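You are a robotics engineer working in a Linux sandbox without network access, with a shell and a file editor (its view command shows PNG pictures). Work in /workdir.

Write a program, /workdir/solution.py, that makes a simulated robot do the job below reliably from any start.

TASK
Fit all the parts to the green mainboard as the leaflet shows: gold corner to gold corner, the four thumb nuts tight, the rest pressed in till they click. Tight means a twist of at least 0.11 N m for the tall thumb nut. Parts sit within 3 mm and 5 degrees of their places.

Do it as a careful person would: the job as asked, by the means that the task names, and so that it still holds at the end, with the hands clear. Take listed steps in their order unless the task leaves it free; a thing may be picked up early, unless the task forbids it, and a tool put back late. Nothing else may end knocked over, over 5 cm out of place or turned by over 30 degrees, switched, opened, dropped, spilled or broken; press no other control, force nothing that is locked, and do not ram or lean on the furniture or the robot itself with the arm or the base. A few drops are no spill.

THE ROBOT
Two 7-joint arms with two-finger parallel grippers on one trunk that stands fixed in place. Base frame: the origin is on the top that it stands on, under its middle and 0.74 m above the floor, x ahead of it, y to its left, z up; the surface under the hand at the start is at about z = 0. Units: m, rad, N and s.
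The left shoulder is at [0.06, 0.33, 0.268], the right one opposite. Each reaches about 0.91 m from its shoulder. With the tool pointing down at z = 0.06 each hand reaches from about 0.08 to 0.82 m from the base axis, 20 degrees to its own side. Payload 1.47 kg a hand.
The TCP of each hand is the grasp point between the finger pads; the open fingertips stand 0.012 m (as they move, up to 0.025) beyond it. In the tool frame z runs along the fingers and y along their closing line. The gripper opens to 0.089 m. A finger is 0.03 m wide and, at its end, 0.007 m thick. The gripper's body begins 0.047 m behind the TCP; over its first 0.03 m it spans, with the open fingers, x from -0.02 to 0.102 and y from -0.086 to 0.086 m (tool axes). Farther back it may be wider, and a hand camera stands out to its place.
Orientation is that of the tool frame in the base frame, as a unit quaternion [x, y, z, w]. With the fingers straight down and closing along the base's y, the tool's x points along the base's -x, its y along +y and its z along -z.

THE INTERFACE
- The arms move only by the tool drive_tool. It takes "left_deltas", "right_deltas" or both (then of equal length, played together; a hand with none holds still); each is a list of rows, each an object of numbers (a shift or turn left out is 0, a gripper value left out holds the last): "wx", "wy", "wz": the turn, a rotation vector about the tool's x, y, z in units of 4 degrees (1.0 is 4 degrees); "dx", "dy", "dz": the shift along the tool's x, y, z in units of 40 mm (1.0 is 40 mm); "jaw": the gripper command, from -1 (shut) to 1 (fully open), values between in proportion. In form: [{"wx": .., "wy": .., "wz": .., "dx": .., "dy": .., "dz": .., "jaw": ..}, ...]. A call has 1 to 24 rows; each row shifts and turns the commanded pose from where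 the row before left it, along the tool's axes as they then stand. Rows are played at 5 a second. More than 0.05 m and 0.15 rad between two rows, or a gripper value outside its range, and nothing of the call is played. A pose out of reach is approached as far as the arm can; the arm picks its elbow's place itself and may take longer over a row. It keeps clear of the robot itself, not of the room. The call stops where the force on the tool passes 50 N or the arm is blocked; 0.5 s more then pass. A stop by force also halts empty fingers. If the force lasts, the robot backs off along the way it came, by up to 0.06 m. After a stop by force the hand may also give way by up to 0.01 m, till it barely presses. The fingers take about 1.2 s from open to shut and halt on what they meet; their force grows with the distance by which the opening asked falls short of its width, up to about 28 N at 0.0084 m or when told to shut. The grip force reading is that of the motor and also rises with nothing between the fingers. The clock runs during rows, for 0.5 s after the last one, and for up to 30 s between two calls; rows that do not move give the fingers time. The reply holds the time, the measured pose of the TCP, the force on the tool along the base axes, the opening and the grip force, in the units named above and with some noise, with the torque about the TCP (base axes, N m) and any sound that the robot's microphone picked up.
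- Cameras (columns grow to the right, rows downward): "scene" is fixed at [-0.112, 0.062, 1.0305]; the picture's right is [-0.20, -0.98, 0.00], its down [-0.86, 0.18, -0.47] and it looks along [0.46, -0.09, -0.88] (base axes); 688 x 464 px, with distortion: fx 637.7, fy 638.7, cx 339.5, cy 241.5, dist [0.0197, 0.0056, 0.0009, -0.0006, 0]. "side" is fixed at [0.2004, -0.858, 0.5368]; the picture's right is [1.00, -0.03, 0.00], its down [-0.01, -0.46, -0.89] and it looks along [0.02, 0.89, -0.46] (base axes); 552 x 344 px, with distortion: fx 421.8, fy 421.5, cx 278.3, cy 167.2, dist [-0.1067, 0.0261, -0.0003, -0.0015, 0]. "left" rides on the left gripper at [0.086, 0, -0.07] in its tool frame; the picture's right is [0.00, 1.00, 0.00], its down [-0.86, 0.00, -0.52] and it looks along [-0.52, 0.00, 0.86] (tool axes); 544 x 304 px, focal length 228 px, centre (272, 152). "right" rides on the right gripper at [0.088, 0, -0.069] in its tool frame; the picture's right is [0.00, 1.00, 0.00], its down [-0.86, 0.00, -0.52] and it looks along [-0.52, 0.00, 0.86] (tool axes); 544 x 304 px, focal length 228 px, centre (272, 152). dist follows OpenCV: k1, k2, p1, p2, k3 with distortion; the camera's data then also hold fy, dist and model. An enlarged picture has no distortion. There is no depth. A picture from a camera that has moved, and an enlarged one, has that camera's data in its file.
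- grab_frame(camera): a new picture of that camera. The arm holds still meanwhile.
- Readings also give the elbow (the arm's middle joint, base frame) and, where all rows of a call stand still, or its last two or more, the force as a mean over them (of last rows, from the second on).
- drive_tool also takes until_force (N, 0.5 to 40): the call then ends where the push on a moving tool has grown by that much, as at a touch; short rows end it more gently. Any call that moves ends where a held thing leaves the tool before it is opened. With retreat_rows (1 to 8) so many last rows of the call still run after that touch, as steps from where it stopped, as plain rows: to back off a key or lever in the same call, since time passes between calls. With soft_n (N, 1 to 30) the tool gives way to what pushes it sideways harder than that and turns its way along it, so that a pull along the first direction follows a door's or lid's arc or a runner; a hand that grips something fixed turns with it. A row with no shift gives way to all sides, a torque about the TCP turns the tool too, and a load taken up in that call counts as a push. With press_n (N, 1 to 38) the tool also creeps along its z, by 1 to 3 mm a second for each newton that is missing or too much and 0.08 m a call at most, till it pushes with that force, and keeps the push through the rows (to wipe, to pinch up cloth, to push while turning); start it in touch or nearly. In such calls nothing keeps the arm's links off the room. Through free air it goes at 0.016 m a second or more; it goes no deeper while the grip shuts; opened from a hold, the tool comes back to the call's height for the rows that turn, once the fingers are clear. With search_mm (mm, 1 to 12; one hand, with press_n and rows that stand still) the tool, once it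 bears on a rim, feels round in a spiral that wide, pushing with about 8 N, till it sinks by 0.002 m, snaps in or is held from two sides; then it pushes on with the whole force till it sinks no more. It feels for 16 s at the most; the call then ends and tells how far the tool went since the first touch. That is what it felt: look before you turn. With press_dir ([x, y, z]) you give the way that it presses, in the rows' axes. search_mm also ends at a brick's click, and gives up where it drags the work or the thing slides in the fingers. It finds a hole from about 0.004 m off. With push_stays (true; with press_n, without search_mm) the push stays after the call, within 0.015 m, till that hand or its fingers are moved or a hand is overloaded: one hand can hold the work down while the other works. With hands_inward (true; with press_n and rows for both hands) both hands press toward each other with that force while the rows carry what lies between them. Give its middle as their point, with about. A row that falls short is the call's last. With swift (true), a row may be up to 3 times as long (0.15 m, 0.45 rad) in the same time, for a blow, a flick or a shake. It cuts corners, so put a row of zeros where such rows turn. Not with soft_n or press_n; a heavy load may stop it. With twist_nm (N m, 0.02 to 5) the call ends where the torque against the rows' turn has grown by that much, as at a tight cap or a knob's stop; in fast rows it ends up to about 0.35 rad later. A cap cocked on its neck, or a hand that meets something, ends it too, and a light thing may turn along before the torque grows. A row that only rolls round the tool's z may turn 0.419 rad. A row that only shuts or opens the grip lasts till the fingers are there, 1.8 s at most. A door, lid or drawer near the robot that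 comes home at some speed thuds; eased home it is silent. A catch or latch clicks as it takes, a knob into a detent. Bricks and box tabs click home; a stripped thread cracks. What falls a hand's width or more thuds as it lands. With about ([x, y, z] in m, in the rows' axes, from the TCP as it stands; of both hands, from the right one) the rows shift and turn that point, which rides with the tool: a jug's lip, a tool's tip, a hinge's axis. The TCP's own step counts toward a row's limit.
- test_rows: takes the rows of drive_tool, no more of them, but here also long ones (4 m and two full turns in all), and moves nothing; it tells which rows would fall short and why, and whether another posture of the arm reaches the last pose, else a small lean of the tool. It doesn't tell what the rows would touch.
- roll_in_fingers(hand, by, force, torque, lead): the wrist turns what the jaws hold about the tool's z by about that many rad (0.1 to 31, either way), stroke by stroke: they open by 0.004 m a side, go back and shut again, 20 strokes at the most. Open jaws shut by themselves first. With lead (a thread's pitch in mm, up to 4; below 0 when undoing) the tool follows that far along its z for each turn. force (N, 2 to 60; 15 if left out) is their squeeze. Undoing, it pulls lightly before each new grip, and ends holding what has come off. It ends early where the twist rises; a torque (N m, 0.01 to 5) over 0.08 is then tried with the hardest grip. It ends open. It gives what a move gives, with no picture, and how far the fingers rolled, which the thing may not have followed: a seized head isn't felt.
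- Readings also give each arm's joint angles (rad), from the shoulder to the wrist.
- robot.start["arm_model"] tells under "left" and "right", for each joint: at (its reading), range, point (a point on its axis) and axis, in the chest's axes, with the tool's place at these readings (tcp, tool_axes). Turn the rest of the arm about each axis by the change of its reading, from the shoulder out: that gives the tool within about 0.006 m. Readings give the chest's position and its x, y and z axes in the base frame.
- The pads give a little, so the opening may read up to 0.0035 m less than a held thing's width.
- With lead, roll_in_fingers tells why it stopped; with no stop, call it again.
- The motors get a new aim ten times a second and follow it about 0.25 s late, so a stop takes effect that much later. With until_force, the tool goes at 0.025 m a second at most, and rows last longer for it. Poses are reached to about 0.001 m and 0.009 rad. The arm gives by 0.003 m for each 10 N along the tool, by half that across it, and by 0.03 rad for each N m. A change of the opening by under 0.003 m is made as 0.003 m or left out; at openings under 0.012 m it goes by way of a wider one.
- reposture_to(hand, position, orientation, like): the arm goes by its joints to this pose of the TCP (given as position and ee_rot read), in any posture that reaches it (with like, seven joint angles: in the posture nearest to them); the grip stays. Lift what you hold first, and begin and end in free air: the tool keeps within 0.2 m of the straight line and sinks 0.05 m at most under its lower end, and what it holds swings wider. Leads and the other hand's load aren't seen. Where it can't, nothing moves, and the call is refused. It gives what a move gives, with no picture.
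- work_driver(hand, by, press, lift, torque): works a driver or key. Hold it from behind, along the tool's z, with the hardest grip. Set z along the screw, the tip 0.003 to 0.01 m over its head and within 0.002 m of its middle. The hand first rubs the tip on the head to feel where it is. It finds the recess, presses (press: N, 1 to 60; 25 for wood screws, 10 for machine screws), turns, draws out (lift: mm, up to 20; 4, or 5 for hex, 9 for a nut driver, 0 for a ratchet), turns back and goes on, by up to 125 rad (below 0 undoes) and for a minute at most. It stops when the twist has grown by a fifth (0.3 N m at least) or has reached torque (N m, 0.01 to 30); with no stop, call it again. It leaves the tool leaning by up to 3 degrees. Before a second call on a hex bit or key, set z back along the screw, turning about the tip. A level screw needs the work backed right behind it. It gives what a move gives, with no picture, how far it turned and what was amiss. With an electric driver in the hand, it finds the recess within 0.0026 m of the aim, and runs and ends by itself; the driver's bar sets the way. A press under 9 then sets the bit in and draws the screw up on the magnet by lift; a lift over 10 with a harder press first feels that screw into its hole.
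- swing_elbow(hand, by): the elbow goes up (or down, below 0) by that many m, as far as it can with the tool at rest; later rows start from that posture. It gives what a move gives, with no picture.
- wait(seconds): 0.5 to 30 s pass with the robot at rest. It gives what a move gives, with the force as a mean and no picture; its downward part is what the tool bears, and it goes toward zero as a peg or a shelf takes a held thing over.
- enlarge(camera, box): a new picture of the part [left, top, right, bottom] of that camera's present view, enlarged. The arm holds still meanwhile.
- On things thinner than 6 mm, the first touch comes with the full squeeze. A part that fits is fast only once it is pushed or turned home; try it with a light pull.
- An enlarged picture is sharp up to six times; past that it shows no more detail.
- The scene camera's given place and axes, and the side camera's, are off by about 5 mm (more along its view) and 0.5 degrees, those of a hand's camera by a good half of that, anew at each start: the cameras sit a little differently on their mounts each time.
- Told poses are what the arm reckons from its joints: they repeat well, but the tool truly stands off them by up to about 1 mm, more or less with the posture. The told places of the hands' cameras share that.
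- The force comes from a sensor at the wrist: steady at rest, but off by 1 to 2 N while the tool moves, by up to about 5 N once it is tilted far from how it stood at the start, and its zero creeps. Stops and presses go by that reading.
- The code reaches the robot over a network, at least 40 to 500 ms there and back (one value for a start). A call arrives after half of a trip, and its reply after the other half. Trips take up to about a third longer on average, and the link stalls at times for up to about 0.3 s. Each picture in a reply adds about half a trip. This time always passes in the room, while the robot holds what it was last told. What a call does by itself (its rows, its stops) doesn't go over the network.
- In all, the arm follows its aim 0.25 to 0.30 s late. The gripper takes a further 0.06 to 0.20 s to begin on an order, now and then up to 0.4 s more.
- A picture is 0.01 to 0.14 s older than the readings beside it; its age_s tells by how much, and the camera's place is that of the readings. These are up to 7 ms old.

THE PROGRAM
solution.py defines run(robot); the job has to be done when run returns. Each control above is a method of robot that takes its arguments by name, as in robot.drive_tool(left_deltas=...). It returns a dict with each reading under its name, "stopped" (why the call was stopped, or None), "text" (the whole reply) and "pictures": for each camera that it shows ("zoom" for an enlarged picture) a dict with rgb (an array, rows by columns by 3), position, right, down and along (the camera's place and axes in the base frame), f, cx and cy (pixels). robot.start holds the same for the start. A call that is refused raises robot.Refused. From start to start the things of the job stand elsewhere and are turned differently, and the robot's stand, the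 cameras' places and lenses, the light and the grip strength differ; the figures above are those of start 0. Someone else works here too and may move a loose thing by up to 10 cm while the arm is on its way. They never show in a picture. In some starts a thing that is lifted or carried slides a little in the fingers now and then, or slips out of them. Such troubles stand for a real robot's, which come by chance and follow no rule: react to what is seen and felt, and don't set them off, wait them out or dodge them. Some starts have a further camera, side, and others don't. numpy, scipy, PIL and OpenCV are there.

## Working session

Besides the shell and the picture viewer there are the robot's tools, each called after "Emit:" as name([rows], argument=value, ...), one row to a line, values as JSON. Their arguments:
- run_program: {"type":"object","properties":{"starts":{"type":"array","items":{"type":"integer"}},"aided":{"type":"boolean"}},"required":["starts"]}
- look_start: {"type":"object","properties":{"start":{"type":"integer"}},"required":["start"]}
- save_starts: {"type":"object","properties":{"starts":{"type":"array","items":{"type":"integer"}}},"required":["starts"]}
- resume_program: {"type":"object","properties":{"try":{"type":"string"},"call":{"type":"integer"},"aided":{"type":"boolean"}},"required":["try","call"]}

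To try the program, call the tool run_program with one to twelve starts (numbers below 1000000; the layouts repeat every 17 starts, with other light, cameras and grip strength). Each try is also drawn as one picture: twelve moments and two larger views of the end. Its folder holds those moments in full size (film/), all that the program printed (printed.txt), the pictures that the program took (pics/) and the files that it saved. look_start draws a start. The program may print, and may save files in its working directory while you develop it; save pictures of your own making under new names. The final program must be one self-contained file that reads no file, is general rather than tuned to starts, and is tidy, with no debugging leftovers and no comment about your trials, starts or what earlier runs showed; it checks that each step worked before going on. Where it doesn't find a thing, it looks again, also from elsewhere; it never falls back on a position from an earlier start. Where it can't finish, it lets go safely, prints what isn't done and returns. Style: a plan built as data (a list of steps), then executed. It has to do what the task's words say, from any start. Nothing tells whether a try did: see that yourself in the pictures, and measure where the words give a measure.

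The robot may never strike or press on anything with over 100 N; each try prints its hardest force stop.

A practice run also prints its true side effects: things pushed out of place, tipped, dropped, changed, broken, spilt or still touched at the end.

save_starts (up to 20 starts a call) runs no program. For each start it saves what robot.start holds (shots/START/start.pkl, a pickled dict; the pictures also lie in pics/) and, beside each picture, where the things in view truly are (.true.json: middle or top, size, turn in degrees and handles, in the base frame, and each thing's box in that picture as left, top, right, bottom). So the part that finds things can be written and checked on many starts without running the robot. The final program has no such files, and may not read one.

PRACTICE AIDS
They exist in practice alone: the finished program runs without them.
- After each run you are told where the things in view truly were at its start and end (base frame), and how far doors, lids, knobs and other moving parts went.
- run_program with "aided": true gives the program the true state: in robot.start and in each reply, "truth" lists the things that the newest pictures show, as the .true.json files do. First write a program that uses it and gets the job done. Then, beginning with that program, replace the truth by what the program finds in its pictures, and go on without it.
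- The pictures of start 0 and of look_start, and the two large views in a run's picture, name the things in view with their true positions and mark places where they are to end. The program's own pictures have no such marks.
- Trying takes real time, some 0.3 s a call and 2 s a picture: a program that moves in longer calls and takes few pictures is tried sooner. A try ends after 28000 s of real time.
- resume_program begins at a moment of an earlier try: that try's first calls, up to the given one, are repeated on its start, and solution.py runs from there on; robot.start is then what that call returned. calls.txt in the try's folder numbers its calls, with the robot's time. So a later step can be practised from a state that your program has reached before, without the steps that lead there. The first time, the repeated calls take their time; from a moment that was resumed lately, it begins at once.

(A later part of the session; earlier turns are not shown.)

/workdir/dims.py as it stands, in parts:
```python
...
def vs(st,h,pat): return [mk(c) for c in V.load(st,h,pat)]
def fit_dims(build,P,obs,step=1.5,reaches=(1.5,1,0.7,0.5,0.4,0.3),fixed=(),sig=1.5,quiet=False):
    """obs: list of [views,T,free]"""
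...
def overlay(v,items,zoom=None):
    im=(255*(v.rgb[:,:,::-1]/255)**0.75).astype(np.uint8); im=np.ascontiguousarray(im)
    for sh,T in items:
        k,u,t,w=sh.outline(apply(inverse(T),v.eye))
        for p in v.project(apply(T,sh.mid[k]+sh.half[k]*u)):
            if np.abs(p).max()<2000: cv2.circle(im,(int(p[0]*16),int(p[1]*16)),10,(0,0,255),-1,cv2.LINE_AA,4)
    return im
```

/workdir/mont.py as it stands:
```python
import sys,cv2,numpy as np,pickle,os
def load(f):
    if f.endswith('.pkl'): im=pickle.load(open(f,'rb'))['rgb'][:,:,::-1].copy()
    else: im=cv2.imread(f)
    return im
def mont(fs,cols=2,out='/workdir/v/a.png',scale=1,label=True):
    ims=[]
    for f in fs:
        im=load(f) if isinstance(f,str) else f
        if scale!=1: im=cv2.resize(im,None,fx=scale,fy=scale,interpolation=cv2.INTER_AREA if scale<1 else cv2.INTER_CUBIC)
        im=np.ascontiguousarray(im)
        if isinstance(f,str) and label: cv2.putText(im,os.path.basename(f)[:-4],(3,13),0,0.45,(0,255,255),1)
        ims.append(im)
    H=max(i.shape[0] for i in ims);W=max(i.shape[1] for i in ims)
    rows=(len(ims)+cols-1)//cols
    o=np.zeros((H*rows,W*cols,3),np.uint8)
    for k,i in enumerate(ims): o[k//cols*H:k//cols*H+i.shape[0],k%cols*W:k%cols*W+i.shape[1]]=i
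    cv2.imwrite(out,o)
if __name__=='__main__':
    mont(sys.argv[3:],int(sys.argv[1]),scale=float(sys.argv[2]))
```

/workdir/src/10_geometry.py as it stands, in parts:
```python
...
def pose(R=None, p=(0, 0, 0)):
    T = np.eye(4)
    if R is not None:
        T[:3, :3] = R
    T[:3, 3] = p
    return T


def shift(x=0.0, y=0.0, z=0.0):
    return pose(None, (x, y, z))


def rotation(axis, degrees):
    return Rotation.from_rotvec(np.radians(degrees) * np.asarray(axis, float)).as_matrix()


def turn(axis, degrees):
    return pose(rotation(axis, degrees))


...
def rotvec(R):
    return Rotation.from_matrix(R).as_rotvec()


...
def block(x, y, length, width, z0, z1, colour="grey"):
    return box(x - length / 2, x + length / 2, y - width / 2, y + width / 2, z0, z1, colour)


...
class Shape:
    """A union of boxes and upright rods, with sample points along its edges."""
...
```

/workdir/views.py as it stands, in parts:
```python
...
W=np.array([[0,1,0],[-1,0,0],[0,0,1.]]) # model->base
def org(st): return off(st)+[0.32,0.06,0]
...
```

View /workdir/v/a.png

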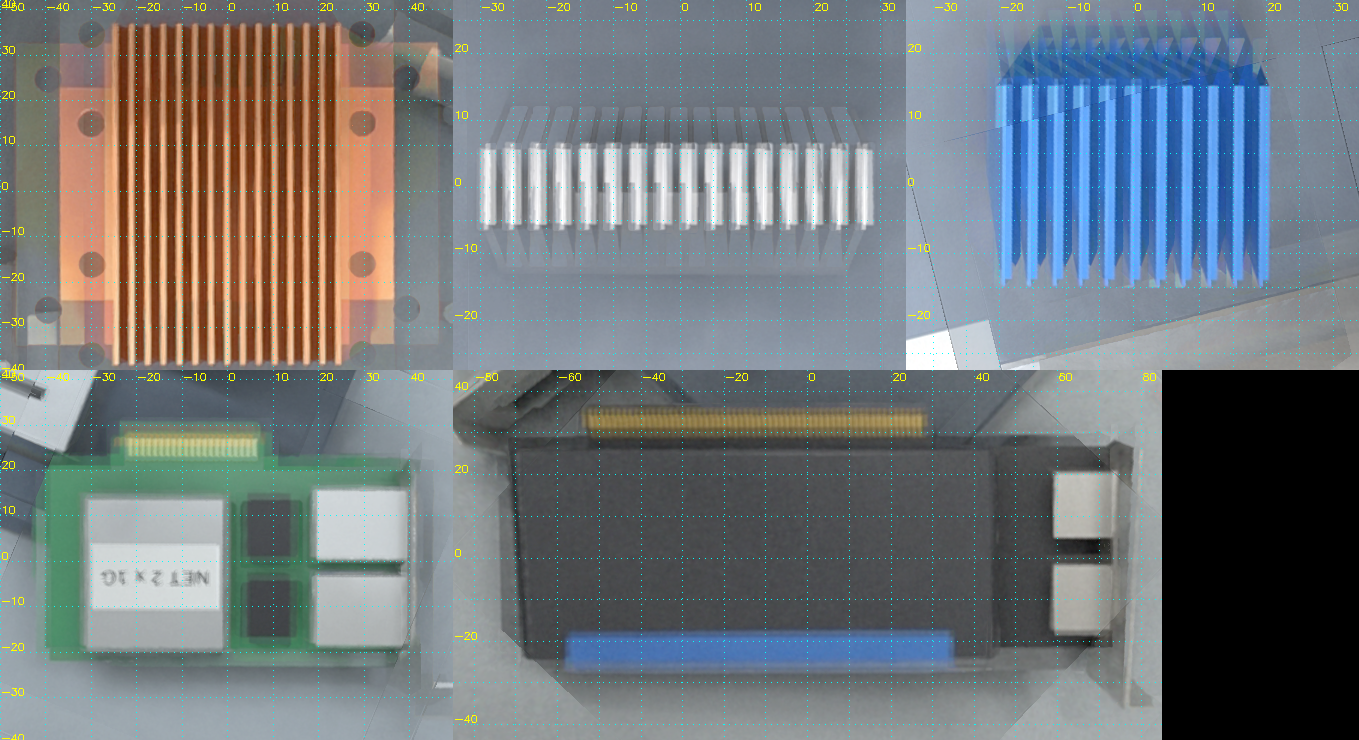

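```bash
cd /workdir; cat > d_parts.py <<'E'
from dims import *
import sys
I=np.eye(4)
def M(st,p): return V.W.T@(np.array(p)-V.org(st))*1000
def multi(build,P,obs,alts,reach=(2,1.2,0.7,0.4),**kw):
    res=[]
    for a in alts:
        o=[[x[0],x[1].copy(),x[2]] for x in obs]; Q=dict(P); 
        for k,v in a.items():
            if k=='T': o[0][1]=o[0][1]@v
            else: Q[k]=v
        Q,sc=fit_dims(build,Q,o,reaches=reach,quiet=True,**kw); res.append((sc,Q,o))
    sc,Q,o=max(res,key=lambda r:r[0]); Q,_=fit_dims(build,Q,o,reaches=(0.5,0.3),**kw)
    for x in o: print('    pose',x[1][:3,3],np.degrees(rotvec(x[1][:3,:3])))
    return Q,o
def fins(n,l,w,t,z0,z1,c): return [block(x,0,t,w,z0,z1,c) for x in np.linspace(-(l-t)/2,(l-t)/2,n)]
def copper(L,Wd,zb,l,w,t,h,d): return [block(0,0,L,Wd,0,zb,'a')]+fins(15,l,w,t,zb,h,'a')+[rod(i*34,j*29,d,zb-0.05,zb+0.05,'k') for i in (-1,1) for j in (-1,1)]
def narrow(l,w,zb,t,h): return [block(0,0,l,w,0,zb,'a')]+fins(16,l,w,t,zb,h,'a')
def blue(l,w,zb,t,h): return [block(0,0,l,w,0,zb,'a')]+fins(11,l,w,t,zb,h,'a')
def module(pl,pw,ph,l,w,h): return [block(0,0,pl,pw,0,ph,'k'),block(0,0,l,w,ph,h,'a')]
def body(l,w,h): return [block(0,0,l,w,8,h,'a')]
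def nut(df,hf,ds,z1,dh,h): return [rod(0,0,df,0,hf,'a'),rod(0,0,ds,hf,z1,'a'),rod(0,0,dh,z1,h,'a')]
def cpu(a,t,b,h): return [block(0,0,a,a,0,t,'g'),block(0,0,b,b,t,h,'a')]
def stick(l,w,z0,h,y0,y1,zw): return [block(0,0,w,l,z0,h,'r'),box(-w/2-.05,w/2+.05,y0,y1,zw,h+.05,'w')]
def net(pl,ph,x0,x1,zt,s0,s1,sz0,sz1,st,c0,c1,ct,p0,pt,pz0,pz1,pz2,pz3,b0,b1,bz0,bz1,bx):
    return [block(0,0,pl,1.6,0,ph,'g'),box(x0,x1,-.8,.8,ph,zt,'g'),box(s0,s1,-st,st,sz0,sz1,'m'),box(c0,c1,-ct,ct,16.5,29.5,'k'),box(c0,c1,-ct,ct,34,47,'k'),box(p0,x1,-pt,pt,pz0,pz1,'m'),box(p0,x1,-pt,pt,pz2,pz3,'m'),box(x1,x1+1,b0,b1,bz0,bz1,'m'),box(x1,bx,b0,b1,bz1-1,bz1,'m')]
def gfx(pl,ph,x0,x1,zt,s0,s1,sz0,sz1,sa,sb,c0,c1,cz0,cz1,ca,cb,p0,pa,pb,pz0,pz1,pz2,pz3,b0,b1,bz0,bz1,bx):
    return [block(0,0,pl,1.6,0,ph,'g'),box(x0,x1,-.8,.8,ph,zt,'k'),box(s0,s1,sa,sb,sz0,sz1,'k'),box(c0,c1,ca,cb,cz0,cz1,'b'),box(p0,x1,pa,pb,pz0,pz1,'m'),box(p0,x1,pa,pb,pz2,pz3,'m'),box(x1,x1+1,b0,b1,bz0,bz1,'m'),box(x1,bx,b0,b1,bz1-1,bz1,'m')]
def lying(st,c,yaw,centre,up=1,tilt=0): # local y up
    R=rotation(Z,yaw)@rotation(Y,tilt)@rotation(X,90*up); return pose(R,M(st,c)-R@np.array(centre))
ims=[]
def show(b,Q,o,idx):
    for i,j in idx: ims.append(overlay(o[i][0][j],[(Shape(b(**Q),1.5),o[i][1])]))
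if __name__=='__main__' and sys.argv[1]=='a':
    print('copper'); Q,o=multi(copper,dict(L=84,Wd=76,zb=4,l=50,w=74,t=1.3,h=29,d=6.5),[[vs(11,'right','cu*'),shift(197,-56,13),1]],[{}],step=2.5); show(copper,Q,o,[(0,0)])
    print('narrow'); Q,o=multi(narrow,dict(l=58,w=12,zb=3.5,t=1.5,h=22),[[vs(13,'right','narrow*'),shift(193.5,25,10),1]],[{}]); show(narrow,Q,o,[(0,0)])
    print('blue'); Q,o=multi(blue,dict(l=40,w=30,zb=3.5,t=1.5,h=19),[[vs(13,'right','blue*'),shift(289.5,28,10)@turn(Z,76),1]],[{}]); show(blue,Q,o,[(0,0)])
    print('sec'); Q,o=multi(module,dict(pl=13,pw=4.4,ph=7,l=19,w=10,h=31),[[vs(1,'right','sec*'),lying(1,[0.44,-0.07,0.015],0,[0,0,15.5]),1]],[dict(T=shift(0,0,15.5)@turn(Y,a)@shift(0,0,-15.5)) for a in (76,-76,104,-104)]); show(module,Q,o,[(0,0)])
    print('boot'); Q,o=multi(body,dict(l=26,w=9,h=39),[[vs(13,'right','boot*'),shift(173.5,85,11),np.array([1,1,0,1,1,1])]],[{}])
    print('key'); Q,o=multi(body,dict(l=17,w=9,h=39),[[vs(1,'right','key*'),shift(258,85,11),np.array([1,1,0,1,1,1])]],[dict(h=h) for h in (36,40,44,48)]); show(body,Q,o,[(0,0)])
    print('nut'); Q,o=multi(nut,dict(df=10.5,hf=2,ds=9,z1=27,dh=19.5,h=42),[[vs(11,'right','nut*'),lying(11,[0.298,-0.156,0.02],0,[0,0,21]),1],[vs(10,'right','nutup*'),pose(None,M(10,[0.285,-0.306,0.010])),1]],[dict(T=shift(0,0,21)@turn(Y,a)@shift(0,0,-21)) for a in (65,155,-25,-115)]); show(nut,Q,o,[(0,0)])
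    print('cpu'); Q,o=multi(cpu,dict(a=38,t=1.5,b=33,h=5),[[vs(3,'left','cpu*'),shift(-289,-80,22),1]],[{}]); show(cpu,Q,o,[(0,0)])
    print('stick'); Q,o=multi(stick,dict(l=130,w=7,z0=6,h=32,y0=43,y1=58,zw=18),[[vs(3,'left','ram*'),shift(x,-48,12),np.array([1,1,0,1,1,1])] for x in (-162,-190,-218,-246)],[dict(zw=z,y0=y,y1=y+15) for z in (17,21) for y in (41,45)],step=3); show(stick,Q,o,[(0,1),(0,8)])
    mont(ims,3,scale=0.84)
if __name__=='__main__' and sys.argv[1]=='b':
    P=dict(pl=35,ph=8,x0=-32,x1=47,zt=52,s0=-24,s1=8,sz0=15,sz1=50,st=5,c0=11,c1=22,ct=3,p0=26,pt=5.5,pz0=14,pz1=30,pz2=33,pz3=49,b0=-3,b1=15,bz0=9,bz1=60,bx=53)
    Q,o=multi(net,P,[[vs(1,'left','net*'),lying(1,[0.435,0.412,0.015],202,[8,0,30]),1],[vs(3,'left','net*'),shift(-234,95,12),1]],[dict(b0=b,b1=c) for b in (-5,-2) for c in (12,15)],reach=(3,2,1.2,0.7,0.4),step=2.5); show(net,Q,o,[(0,0),(0,1),(1,0),(1,1),(1,2)])
    P=dict(pl=85,ph=8,x0=-59,x1=87,zt=61,s0=-57,s1=58,sz0=9,sz1=60,sa=-7,sb=7,c0=-46,c1=47,cz0=53,cz1=62,ca=-7.5,cb=7.5,p0=72,pa=-5,pb=5,pz0=15,pz1=31,pz2=37,pz3=54,b0=-3,b1=15,bz0=9,bz1=70,bx=93)
    Q,o=multi(gfx,P,[[vs(11,'left','gfx*'),lying(11,[0.453,0.413,0.017],223,[13.5,0,35],tilt=-5),1],[vs(3,'left','gfx*,net*'),shift(-244,48,12),1]],[dict(b0=b,b1=c) for b in (-5,-2) for c in (12,15)],reach=(3,2,1.2,0.7,0.4),step=2.5); show(gfx,Q,o,[(0,0),(0,3),(1,0),(1,3)])
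    mont(ims,3,scale=0.84)
E
time python3 d_parts.py a
```

```text
copper
score 0.80 L=84.82 Wd=76.24 zb=0.10 l=48.78 w=74.99 t=-0.01 h=23.55 d=6.30
    pose [197.23 -55.49  18.74] [ 0.06 -0.14  0.03]
narrow
score 0.74 l=57.82 w=12.27 zb=3.42 t=1.67 h=20.29
    pose [193.26  25.11  12.95] [ 0.53  0.12 -0.1 ]
blue
score 0.88 l=39.82 w=29.78 zb=5.16 t=1.57 h=17.89
    pose [288.5   28.28  12.2 ] [ 0.14 -0.42 75.63]
sec
score 0.83 pl=13.04 pw=4.00 ph=6.85 l=18.33 w=8.59 h=30.23
    pose [165.43 123.31  15.74] [77.2  59.68 58.65]
boot
score 0.68 l=25.10 w=8.78 h=39.32
    pose [173.39  84.6   11.  ] [ 0.17  0.17 -0.16]
key
score 0.63 l=19.10 w=8.90 h=45.95
    pose [259.82  85.69  10.97] [ 1.14  1.64 -0.59]
nut
score 0.66 df=9.81 hf=-0.01 ds=9.17 z1=28.19 dh=19.01 h=40.83
    pose [246.3  -14.22  20.5 ] [76.84 53.05 48.89]
    pose [265.1  -35.07   9.49] [ 0.01  0.33 -0.96]
cpu
score 0.85 a=37.51 t=-0.03 b=32.41 h=3.84
    pose [-288.38  -80.39   23.18] [ 0.22 -1.15 -0.08]
stick
score 0.81 l=128.53 w=6.61 z0=6.77 h=31.55 y0=38.18 y1=57.73 zw=19.45
    pose [-161.54  -48.46   12.  ] [ 0.35  0.3  -0.04]
    pose [-189.62  -48.6    12.  ] [ 0.22  0.55 -0.08]
    pose [-217.61  -48.55   12.  ] [ 0.29  0.49 -0.02]
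    pose [-245.57  -48.56   12.  ] [ 0.24  0.23 -0.16]
real	0m21.091s
user	0m36.385s
sys	0m0.307s
```

View /workdir/v/a.png

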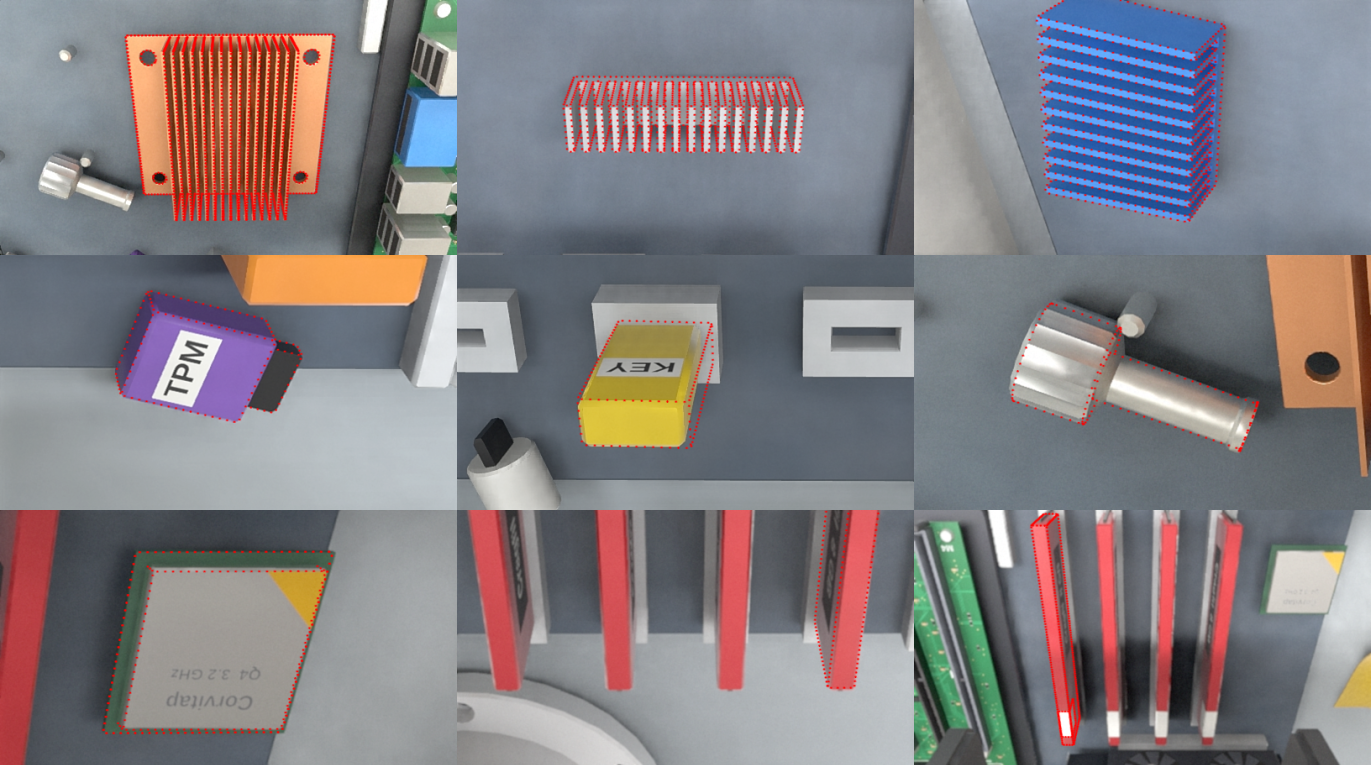

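```bash
cd /workdir; ls; wc -l src/*.py dev/*.py *.py
```

```text
ba.py
cal14.pkl
d_board.py
d_parts.py
dev
dims.py
geo.py
mont.py
mounts.pkl
pics
runs
shots
solution.py
src
start0
t_fk.py
t_grip.py
truth.py
v
views.py
    8 src/00_head.py
  186 src/10_geometry.py
  102 src/30_vision.py
   46 dev/base0.py
   60 dev/kin0.py
   52 ba.py
   10 d_board.py
   50 d_parts.py
   37 dims.py
   18 geo.py
   20 mont.py
  157 solution.py
   16 t_fk.py
   17 t_grip.py
   15 truth.py
   49 views.py
  843 total
```

```bash
cd /workdir; cat src/00_head.py src/10_geometry.py src/30_vision.py
```

```text
import itertools
from dataclasses import dataclass, field
from functools import cached_property

import cv2
import numpy as np
from scipy.optimize import least_squares
from scipy.spatial.transform import Rotation
# ---------------------------------------------------------------------------
# Geometry. Lengths are in mm throughout; poses are 4 x 4 matrices.
# ---------------------------------------------------------------------------

X, Y, Z = np.eye(3)


def pose(R=None, p=(0, 0, 0)):
    T = np.eye(4)
    if R is not None:
        T[:3, :3] = R
    T[:3, 3] = p
    return T


def shift(x=0.0, y=0.0, z=0.0):
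    return pose(None, (x, y, z))


def rotation(axis, degrees):
    return Rotation.from_rotvec(np.radians(degrees) * np.asarray(axis, float)).as_matrix()


def turn(axis, degrees):
    return pose(rotation(axis, degrees))


def inverse(T):
    return pose(T[:3, :3].T, -T[:3, :3].T @ T[:3, 3])


def apply(T, points):
    return np.asarray(points, float) @ T[:3, :3].T + T[:3, 3]


def step_pose(v):
    """The pose of a shift v[:3] and a rotation vector v[3:]."""
    return pose(Rotation.from_rotvec(v[3:6]).as_matrix(), v[:3])


def rotvec(R):
    return Rotation.from_matrix(R).as_rotvec()


def angle_between(A, B):
    return np.degrees(np.linalg.norm(rotvec(A[:3, :3].T @ B[:3, :3])))


def distance(A, B):
    return np.linalg.norm(A[:3, 3] - B[:3, 3])


def dot(a, b):
    return (a * b).sum(-1)


def unit(v):
    v = np.asarray(v, float)
    return v / (np.linalg.norm(v, axis=-1, keepdims=True) + 1e-12)


def box(x0, x1, y0, y1, z0, z1, colour="grey"):
    return (x0, x1, y0, y1, z0, z1, colour, False)


def block(x, y, length, width, z0, z1, colour="grey"):
    return box(x - length / 2, x + length / 2, y - width / 2, y + width / 2, z0, z1, colour)


def rod(x, y, diameter, z0, z1, colour="grey"):
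    return block(x, y, diameter, diameter, z0, z1, colour)[:-1] + (True,)


def frame(x, y, length, width, wall, z0, z1, colour):
    """Four walls round an opening."""
    a, b = (length - wall) / 2, (width - wall) / 2
    return ([block(x + s * a, y, wall, width, z0, z1, colour) for s in (-1, 1)]
            + [block(x, y + s * b, length, wall, z0, z1, colour) for s in (-1, 1)])


class Shape:
    """A union of boxes and upright rods, with sample points along its edges."""

    def __init__(self, solids, step=2.0):
        self.solids = list(solids)
        bounds = np.array([s[:6] for s in solids], float).reshape(-1, 3, 2)
        self.mid = bounds.mean(2)
        self.half = (bounds[:, :, 1] - bounds[:, :, 0]) / 2
        self.colour = np.array([s[6] for s in solids])
        self.round = np.array([s[7] for s in solids])
        self.low, self.high = bounds[:, :, 0].min(0), bounds[:, :, 1].max(0)
        self.centre = (self.low + self.high) / 2
        self.radius = np.linalg.norm(self.high - self.low) / 2
        self.step = step

    def distances(self, points):
        """Signed distance of each point from each solid."""
        d = np.abs(points[..., None, :] - self.mid)
        if self.round.any():
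            radial = np.hypot(d[..., 0], d[..., 1])
            d[..., 0] = np.where(self.round, radial, d[..., 0])
            d[..., 1] = np.where(self.round, -1e3, d[..., 1])
        d -= self.half
        return np.linalg.norm(np.maximum(d, 0), axis=-1) + np.minimum(d.max(-1), 0)

    def distance(self, points):
        return self.distances(points).min(-1)

    def hides(self, points, eye):
        """Whether the shape stands between each point and the eye."""
        o = points[:, None] - self.mid
        d = (eye - points + 1e-9)[:, None]
        a, b = (-self.half - o) / d, (self.half - o) / d
        enter, leave = np.minimum(a, b).max(-1), np.maximum(a, b).min(-1)
        if self.round.any():
            dd, od = dot(d[..., :2], d[..., :2]), dot(o[..., :2], d[..., :2])
            disc = od ** 2 - dd * (dot(o[..., :2], o[..., :2]) - self.half[:, 0] ** 2)
            root = np.sqrt(np.maximum(disc, 0))
            enter = np.where(self.round, np.maximum(enter, (-od - root) / dd), enter)
            leave = np.where(self.round, np.minimum(leave, (-od + root) / dd), leave)
        return ((leave > np.maximum(enter, 0)) & (enter < 1)).any(1)

    def _along(self, length):
        n = max(1, int(round(length / self.step)))
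        return (np.arange(n) + 0.5) / n * 2 - 1

    @cached_property
    def edges(self):
        """Solid, place in the solid (-1 to 1) and the two face normals of each edge point."""
        rows = []
        for k, half in enumerate(self.half):
            if self.round[k]:
                a = np.pi * self._along(max(2 * np.pi * half[0], 10 * self.step))
                rows += [(k, r + s * Z, r, s * Z) for s in (-1, 1)
                         for r in np.outer(np.cos(a), X) + np.outer(np.sin(a), Y)]
                continue
            for i, (t, m, n) in enumerate(((X, Y, Z), (Y, Z, X), (Z, X, Y))):
                if 2 * half[i] > 0.45 * self.step:
                    rows += [(k, u * t + a * m + b * n, a * m, b * n) for a in (-1, 1)
                             for b in (-1, 1) for u in self._along(2 * half[i])]
        k, u, m, n = (np.array(column) for column in zip(*rows))
        points = self.mid[k] + self.half[k] * u
        alike = self.colour[k][:, None] == self.colour
        beside = [self.distances(points + 0.12 * s * (m - n)) < 0 for s in (1, -1)]
        buried = self.distance(points + 0.12 * (m + n)) < 0
        filled = [b.any(1) for b in beside]
        seam = ((beside[0] | beside[1]) & alike).any(1) & (filled[0] ^ filled[1]) & ~buried
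        keep = ~seam & ~(buried & filled[0] & filled[1])
        lift = np.where(buried[:, None], np.where(filled[0][:, None], n - m, m - n), m + n)
        return k[keep], u[keep], m[keep], n[keep], lift[keep]

    def outline(self, eye):
        """The edge points seen from eye: solid, place in it, direction and weight."""
        k, u, m, n, lift = self.edges
        sight = eye - self.mid[k] - self.half[k] * u
        weight = np.where(dot(m, sight) * dot(n, sight) < 0, 1.0, 0.6)
        parts = [(k, u, np.cross(m, n), lift, weight)]
        for j in np.flatnonzero(self.round):
            v = (eye - self.mid[j])[:2]
            spread = np.arccos(min(1.0, self.half[j, 0] / (np.hypot(*v) + 1e-9)))
            heights = self._along(2 * self.half[j, 2])
            for a in np.arctan2(v[1], v[0]) + np.array([-spread, spread]):
                r = np.tile([np.cos(a), np.sin(a), 0], (len(heights), 1))
                parts.append((np.full(len(r), j), r + np.outer(heights, Z),
                              np.tile(Z, (len(r), 1)), r, np.ones(len(r))))
        k, u, tangent, lift, weight = (np.concatenate(column) for column in zip(*parts))
        seen = ~self.hides(self.mid[k] + self.half[k] * u + 0.06 * lift, eye)
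        return k[seen], u[seen], tangent[seen], weight[seen]

    def skin(self, step):
        """Points all over the outer surface, with their solids and normals."""
        rows = []
        for k, (mid, half) in enumerate(zip(self.mid, self.half)):
            ticks = [np.linspace(-h, h, 1 + int(np.ceil(2 * h / step))) for h in half]
            for i, axis in enumerate((X, Y, Z)):
                for s in (-1, 1):
                    face = ticks[:i] + [[s * half[i]]] + ticks[i + 1:]
                    p = np.stack(np.meshgrid(*face), -1).reshape(-1, 3)
                    normal = np.tile(s * axis, (len(p), 1))
                    if self.round[k]:
                        p[:, :2] = unit(p[:, :2]) * np.abs(p[:, :2]).max(1, keepdims=True)
                        normal = normal if i == 2 else unit(p * [1, 1, 0])
                    rows.append((mid + p, np.full(len(p), k), normal))
        points, k, normals = (np.concatenate(column) for column in zip(*rows))
        outer = self.distance(points + 0.1 * normals) > 0
        return points[outer], k[outer], normals[outer]
# ---------------------------------------------------------------------------
# Pictures, and fitting solid models to their edges
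# ---------------------------------------------------------------------------

class View:
    """A picture without distortion; T is its camera's pose (x right, y down, z ahead)."""

    def __init__(self, rgb, T, f, cx, cy):
        self.rgb, self.T, self.f, self.c = np.ascontiguousarray(rgb), T, f, np.array([cx, cy])
        self.size = np.array(rgb.shape[1::-1])
        self.screens = []

    @property
    def eye(self):
        return self.T[:3, 3]

    def project(self, points):
        q = (points - self.eye) @ self.T[:3, :3]
        return self.c + self.f * q[..., :2] / np.maximum(q[..., 2:], 1.0)

    def on_plane(self, pixels, z):
        flat = (np.asarray(pixels, float) - self.c) / self.f
        rays = np.concatenate([flat, np.ones_like(flat[..., :1])], -1) @ self.T[:3, :3].T
        return self.eye + rays * ((z - self.eye[2]) / rays[..., 2:])

    def scale(self, point):
        """Pixels for each mm at that point."""
        return self.f / ((point - self.eye) @ self.T[:3, 2])

    def shows(self, points, border=3):
        uv = self.project(points)
        seen = ((uv > border) & (uv < self.size - 1 - border)).all(-1)
        for shape, T in self.screens:
            back = inverse(T)
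            seen &= ~shape.hides(apply(back, points), apply(back, self.eye))
        return seen

    @cached_property
    def slopes(self):
        """The colour gradients, scaled so that grain stays under about 1."""
        tone = cv2.GaussianBlur((self.rgb.astype(np.float32) / 255) ** 0.75, (0, 0), 1.1)
        gx, gy = cv2.Sobel(tone, -1, 1, 0), cv2.Sobel(tone, -1, 0, 1)
        grain = 2.2 * np.percentile(np.sqrt(dot(gx, gx) + dot(gy, gy))[::3, ::3], 30) + 0.012
        return gx / grain, gy / grain

    def edge_strength(self, pixels, normals):
        """How strong an edge with these normals is at these pixels (n by m by 2)."""
        pixels = pixels.astype(np.float32)
        gx, gy = (cv2.remap(g, pixels[..., 0], pixels[..., 1], cv2.INTER_LINEAR)
                  for g in self.slopes)
        nx, ny = normals[:, None, :1], normals[:, None, 1:]
        across, along = gx * nx + gy * ny, gy * nx - gx * ny
        return np.sqrt(dot(across, across)) - 1.2 * np.sqrt(dot(along, along))


class Matches:
    """For each visible edge point of a posed shape, the picture's best edge near it."""

    def __init__(self, view, shape, T, reach):
        k, u, tangent, weight = shape.outline(apply(inverse(T), view.eye))
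        local = shape.mid[k] + shape.half[k] * u
        points = apply(T, local)
        uv = view.project(points)
        along = view.project(points + tangent @ T[:3, :3].T) - uv
        scale = view.scale(apply(T, shape.centre))
        length = np.linalg.norm(along, axis=1) / scale
        keep = view.shows(points) & (length > 0.15)
        self.share = weight[keep].sum() / max(weight.sum(), 1e-9)
        self.solid, self.place, self.local = k[keep], u[keep], local[keep]
        self.weight = (weight * np.minimum(length, 1))[keep]
        along = unit(along[keep])
        self.normal = along[:, ::-1] * [-1, 1]
        self.view, self.scale = view, scale
        self.offset = self.quality = self.target = np.zeros(0)
        if keep.any():
            self._search(uv[keep], along, max(reach * scale, 1.5))

    def _search(self, uv, along, sigma):
        stride = max(1.0, sigma / 8)
        n = int(np.ceil(2.2 * sigma / stride))
        steps = np.arange(-n, n + 1) * stride
        line = uv[:, None] + steps[:, None] * self.normal[:, None]
        g = sum(self.view.edge_strength(line + s * along[:, None], self.normal)
                for s in (-1.5, 1.5)) / 2
        inner = g[:, 1:-1]
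        peak = (inner >= g[:, :-2]) & (inner > g[:, 2:]) & (inner > 0.7)
        merit = peak * np.sqrt(np.clip(inner, 0, 30)) * np.exp(-0.5 * (steps[1:-1] / sigma) ** 2)
        rows, best = np.arange(len(g)), merit.argmax(1) + 1
        a, b, c = g[rows, best - 1], g[rows, best], g[rows, best + 1]
        self.offset = steps[best] + stride * np.clip(
            0.5 * (a - c) / np.minimum(a - 2 * b + c, -1e-6), -0.5, 0.5)
        self.quality = peak[rows, best - 1] * np.clip((b - 0.4) / 2.0, 0, 1)
        self.target = dot(uv, self.normal) + self.offset

    def misses(self, points, view=None):
        """How far, in mm across the line of sight, these points lie off their edges."""
        return (dot((view or self.view).project(points), self.normal) - self.target) / self.scale

    def agreement(self):
        """The weighted number of points that lie on an edge."""
        near = np.exp(-0.5 * (self.offset / max(0.45 * self.scale, 1.2)) ** 2)
        return (self.weight * self.quality * near).sum()
```

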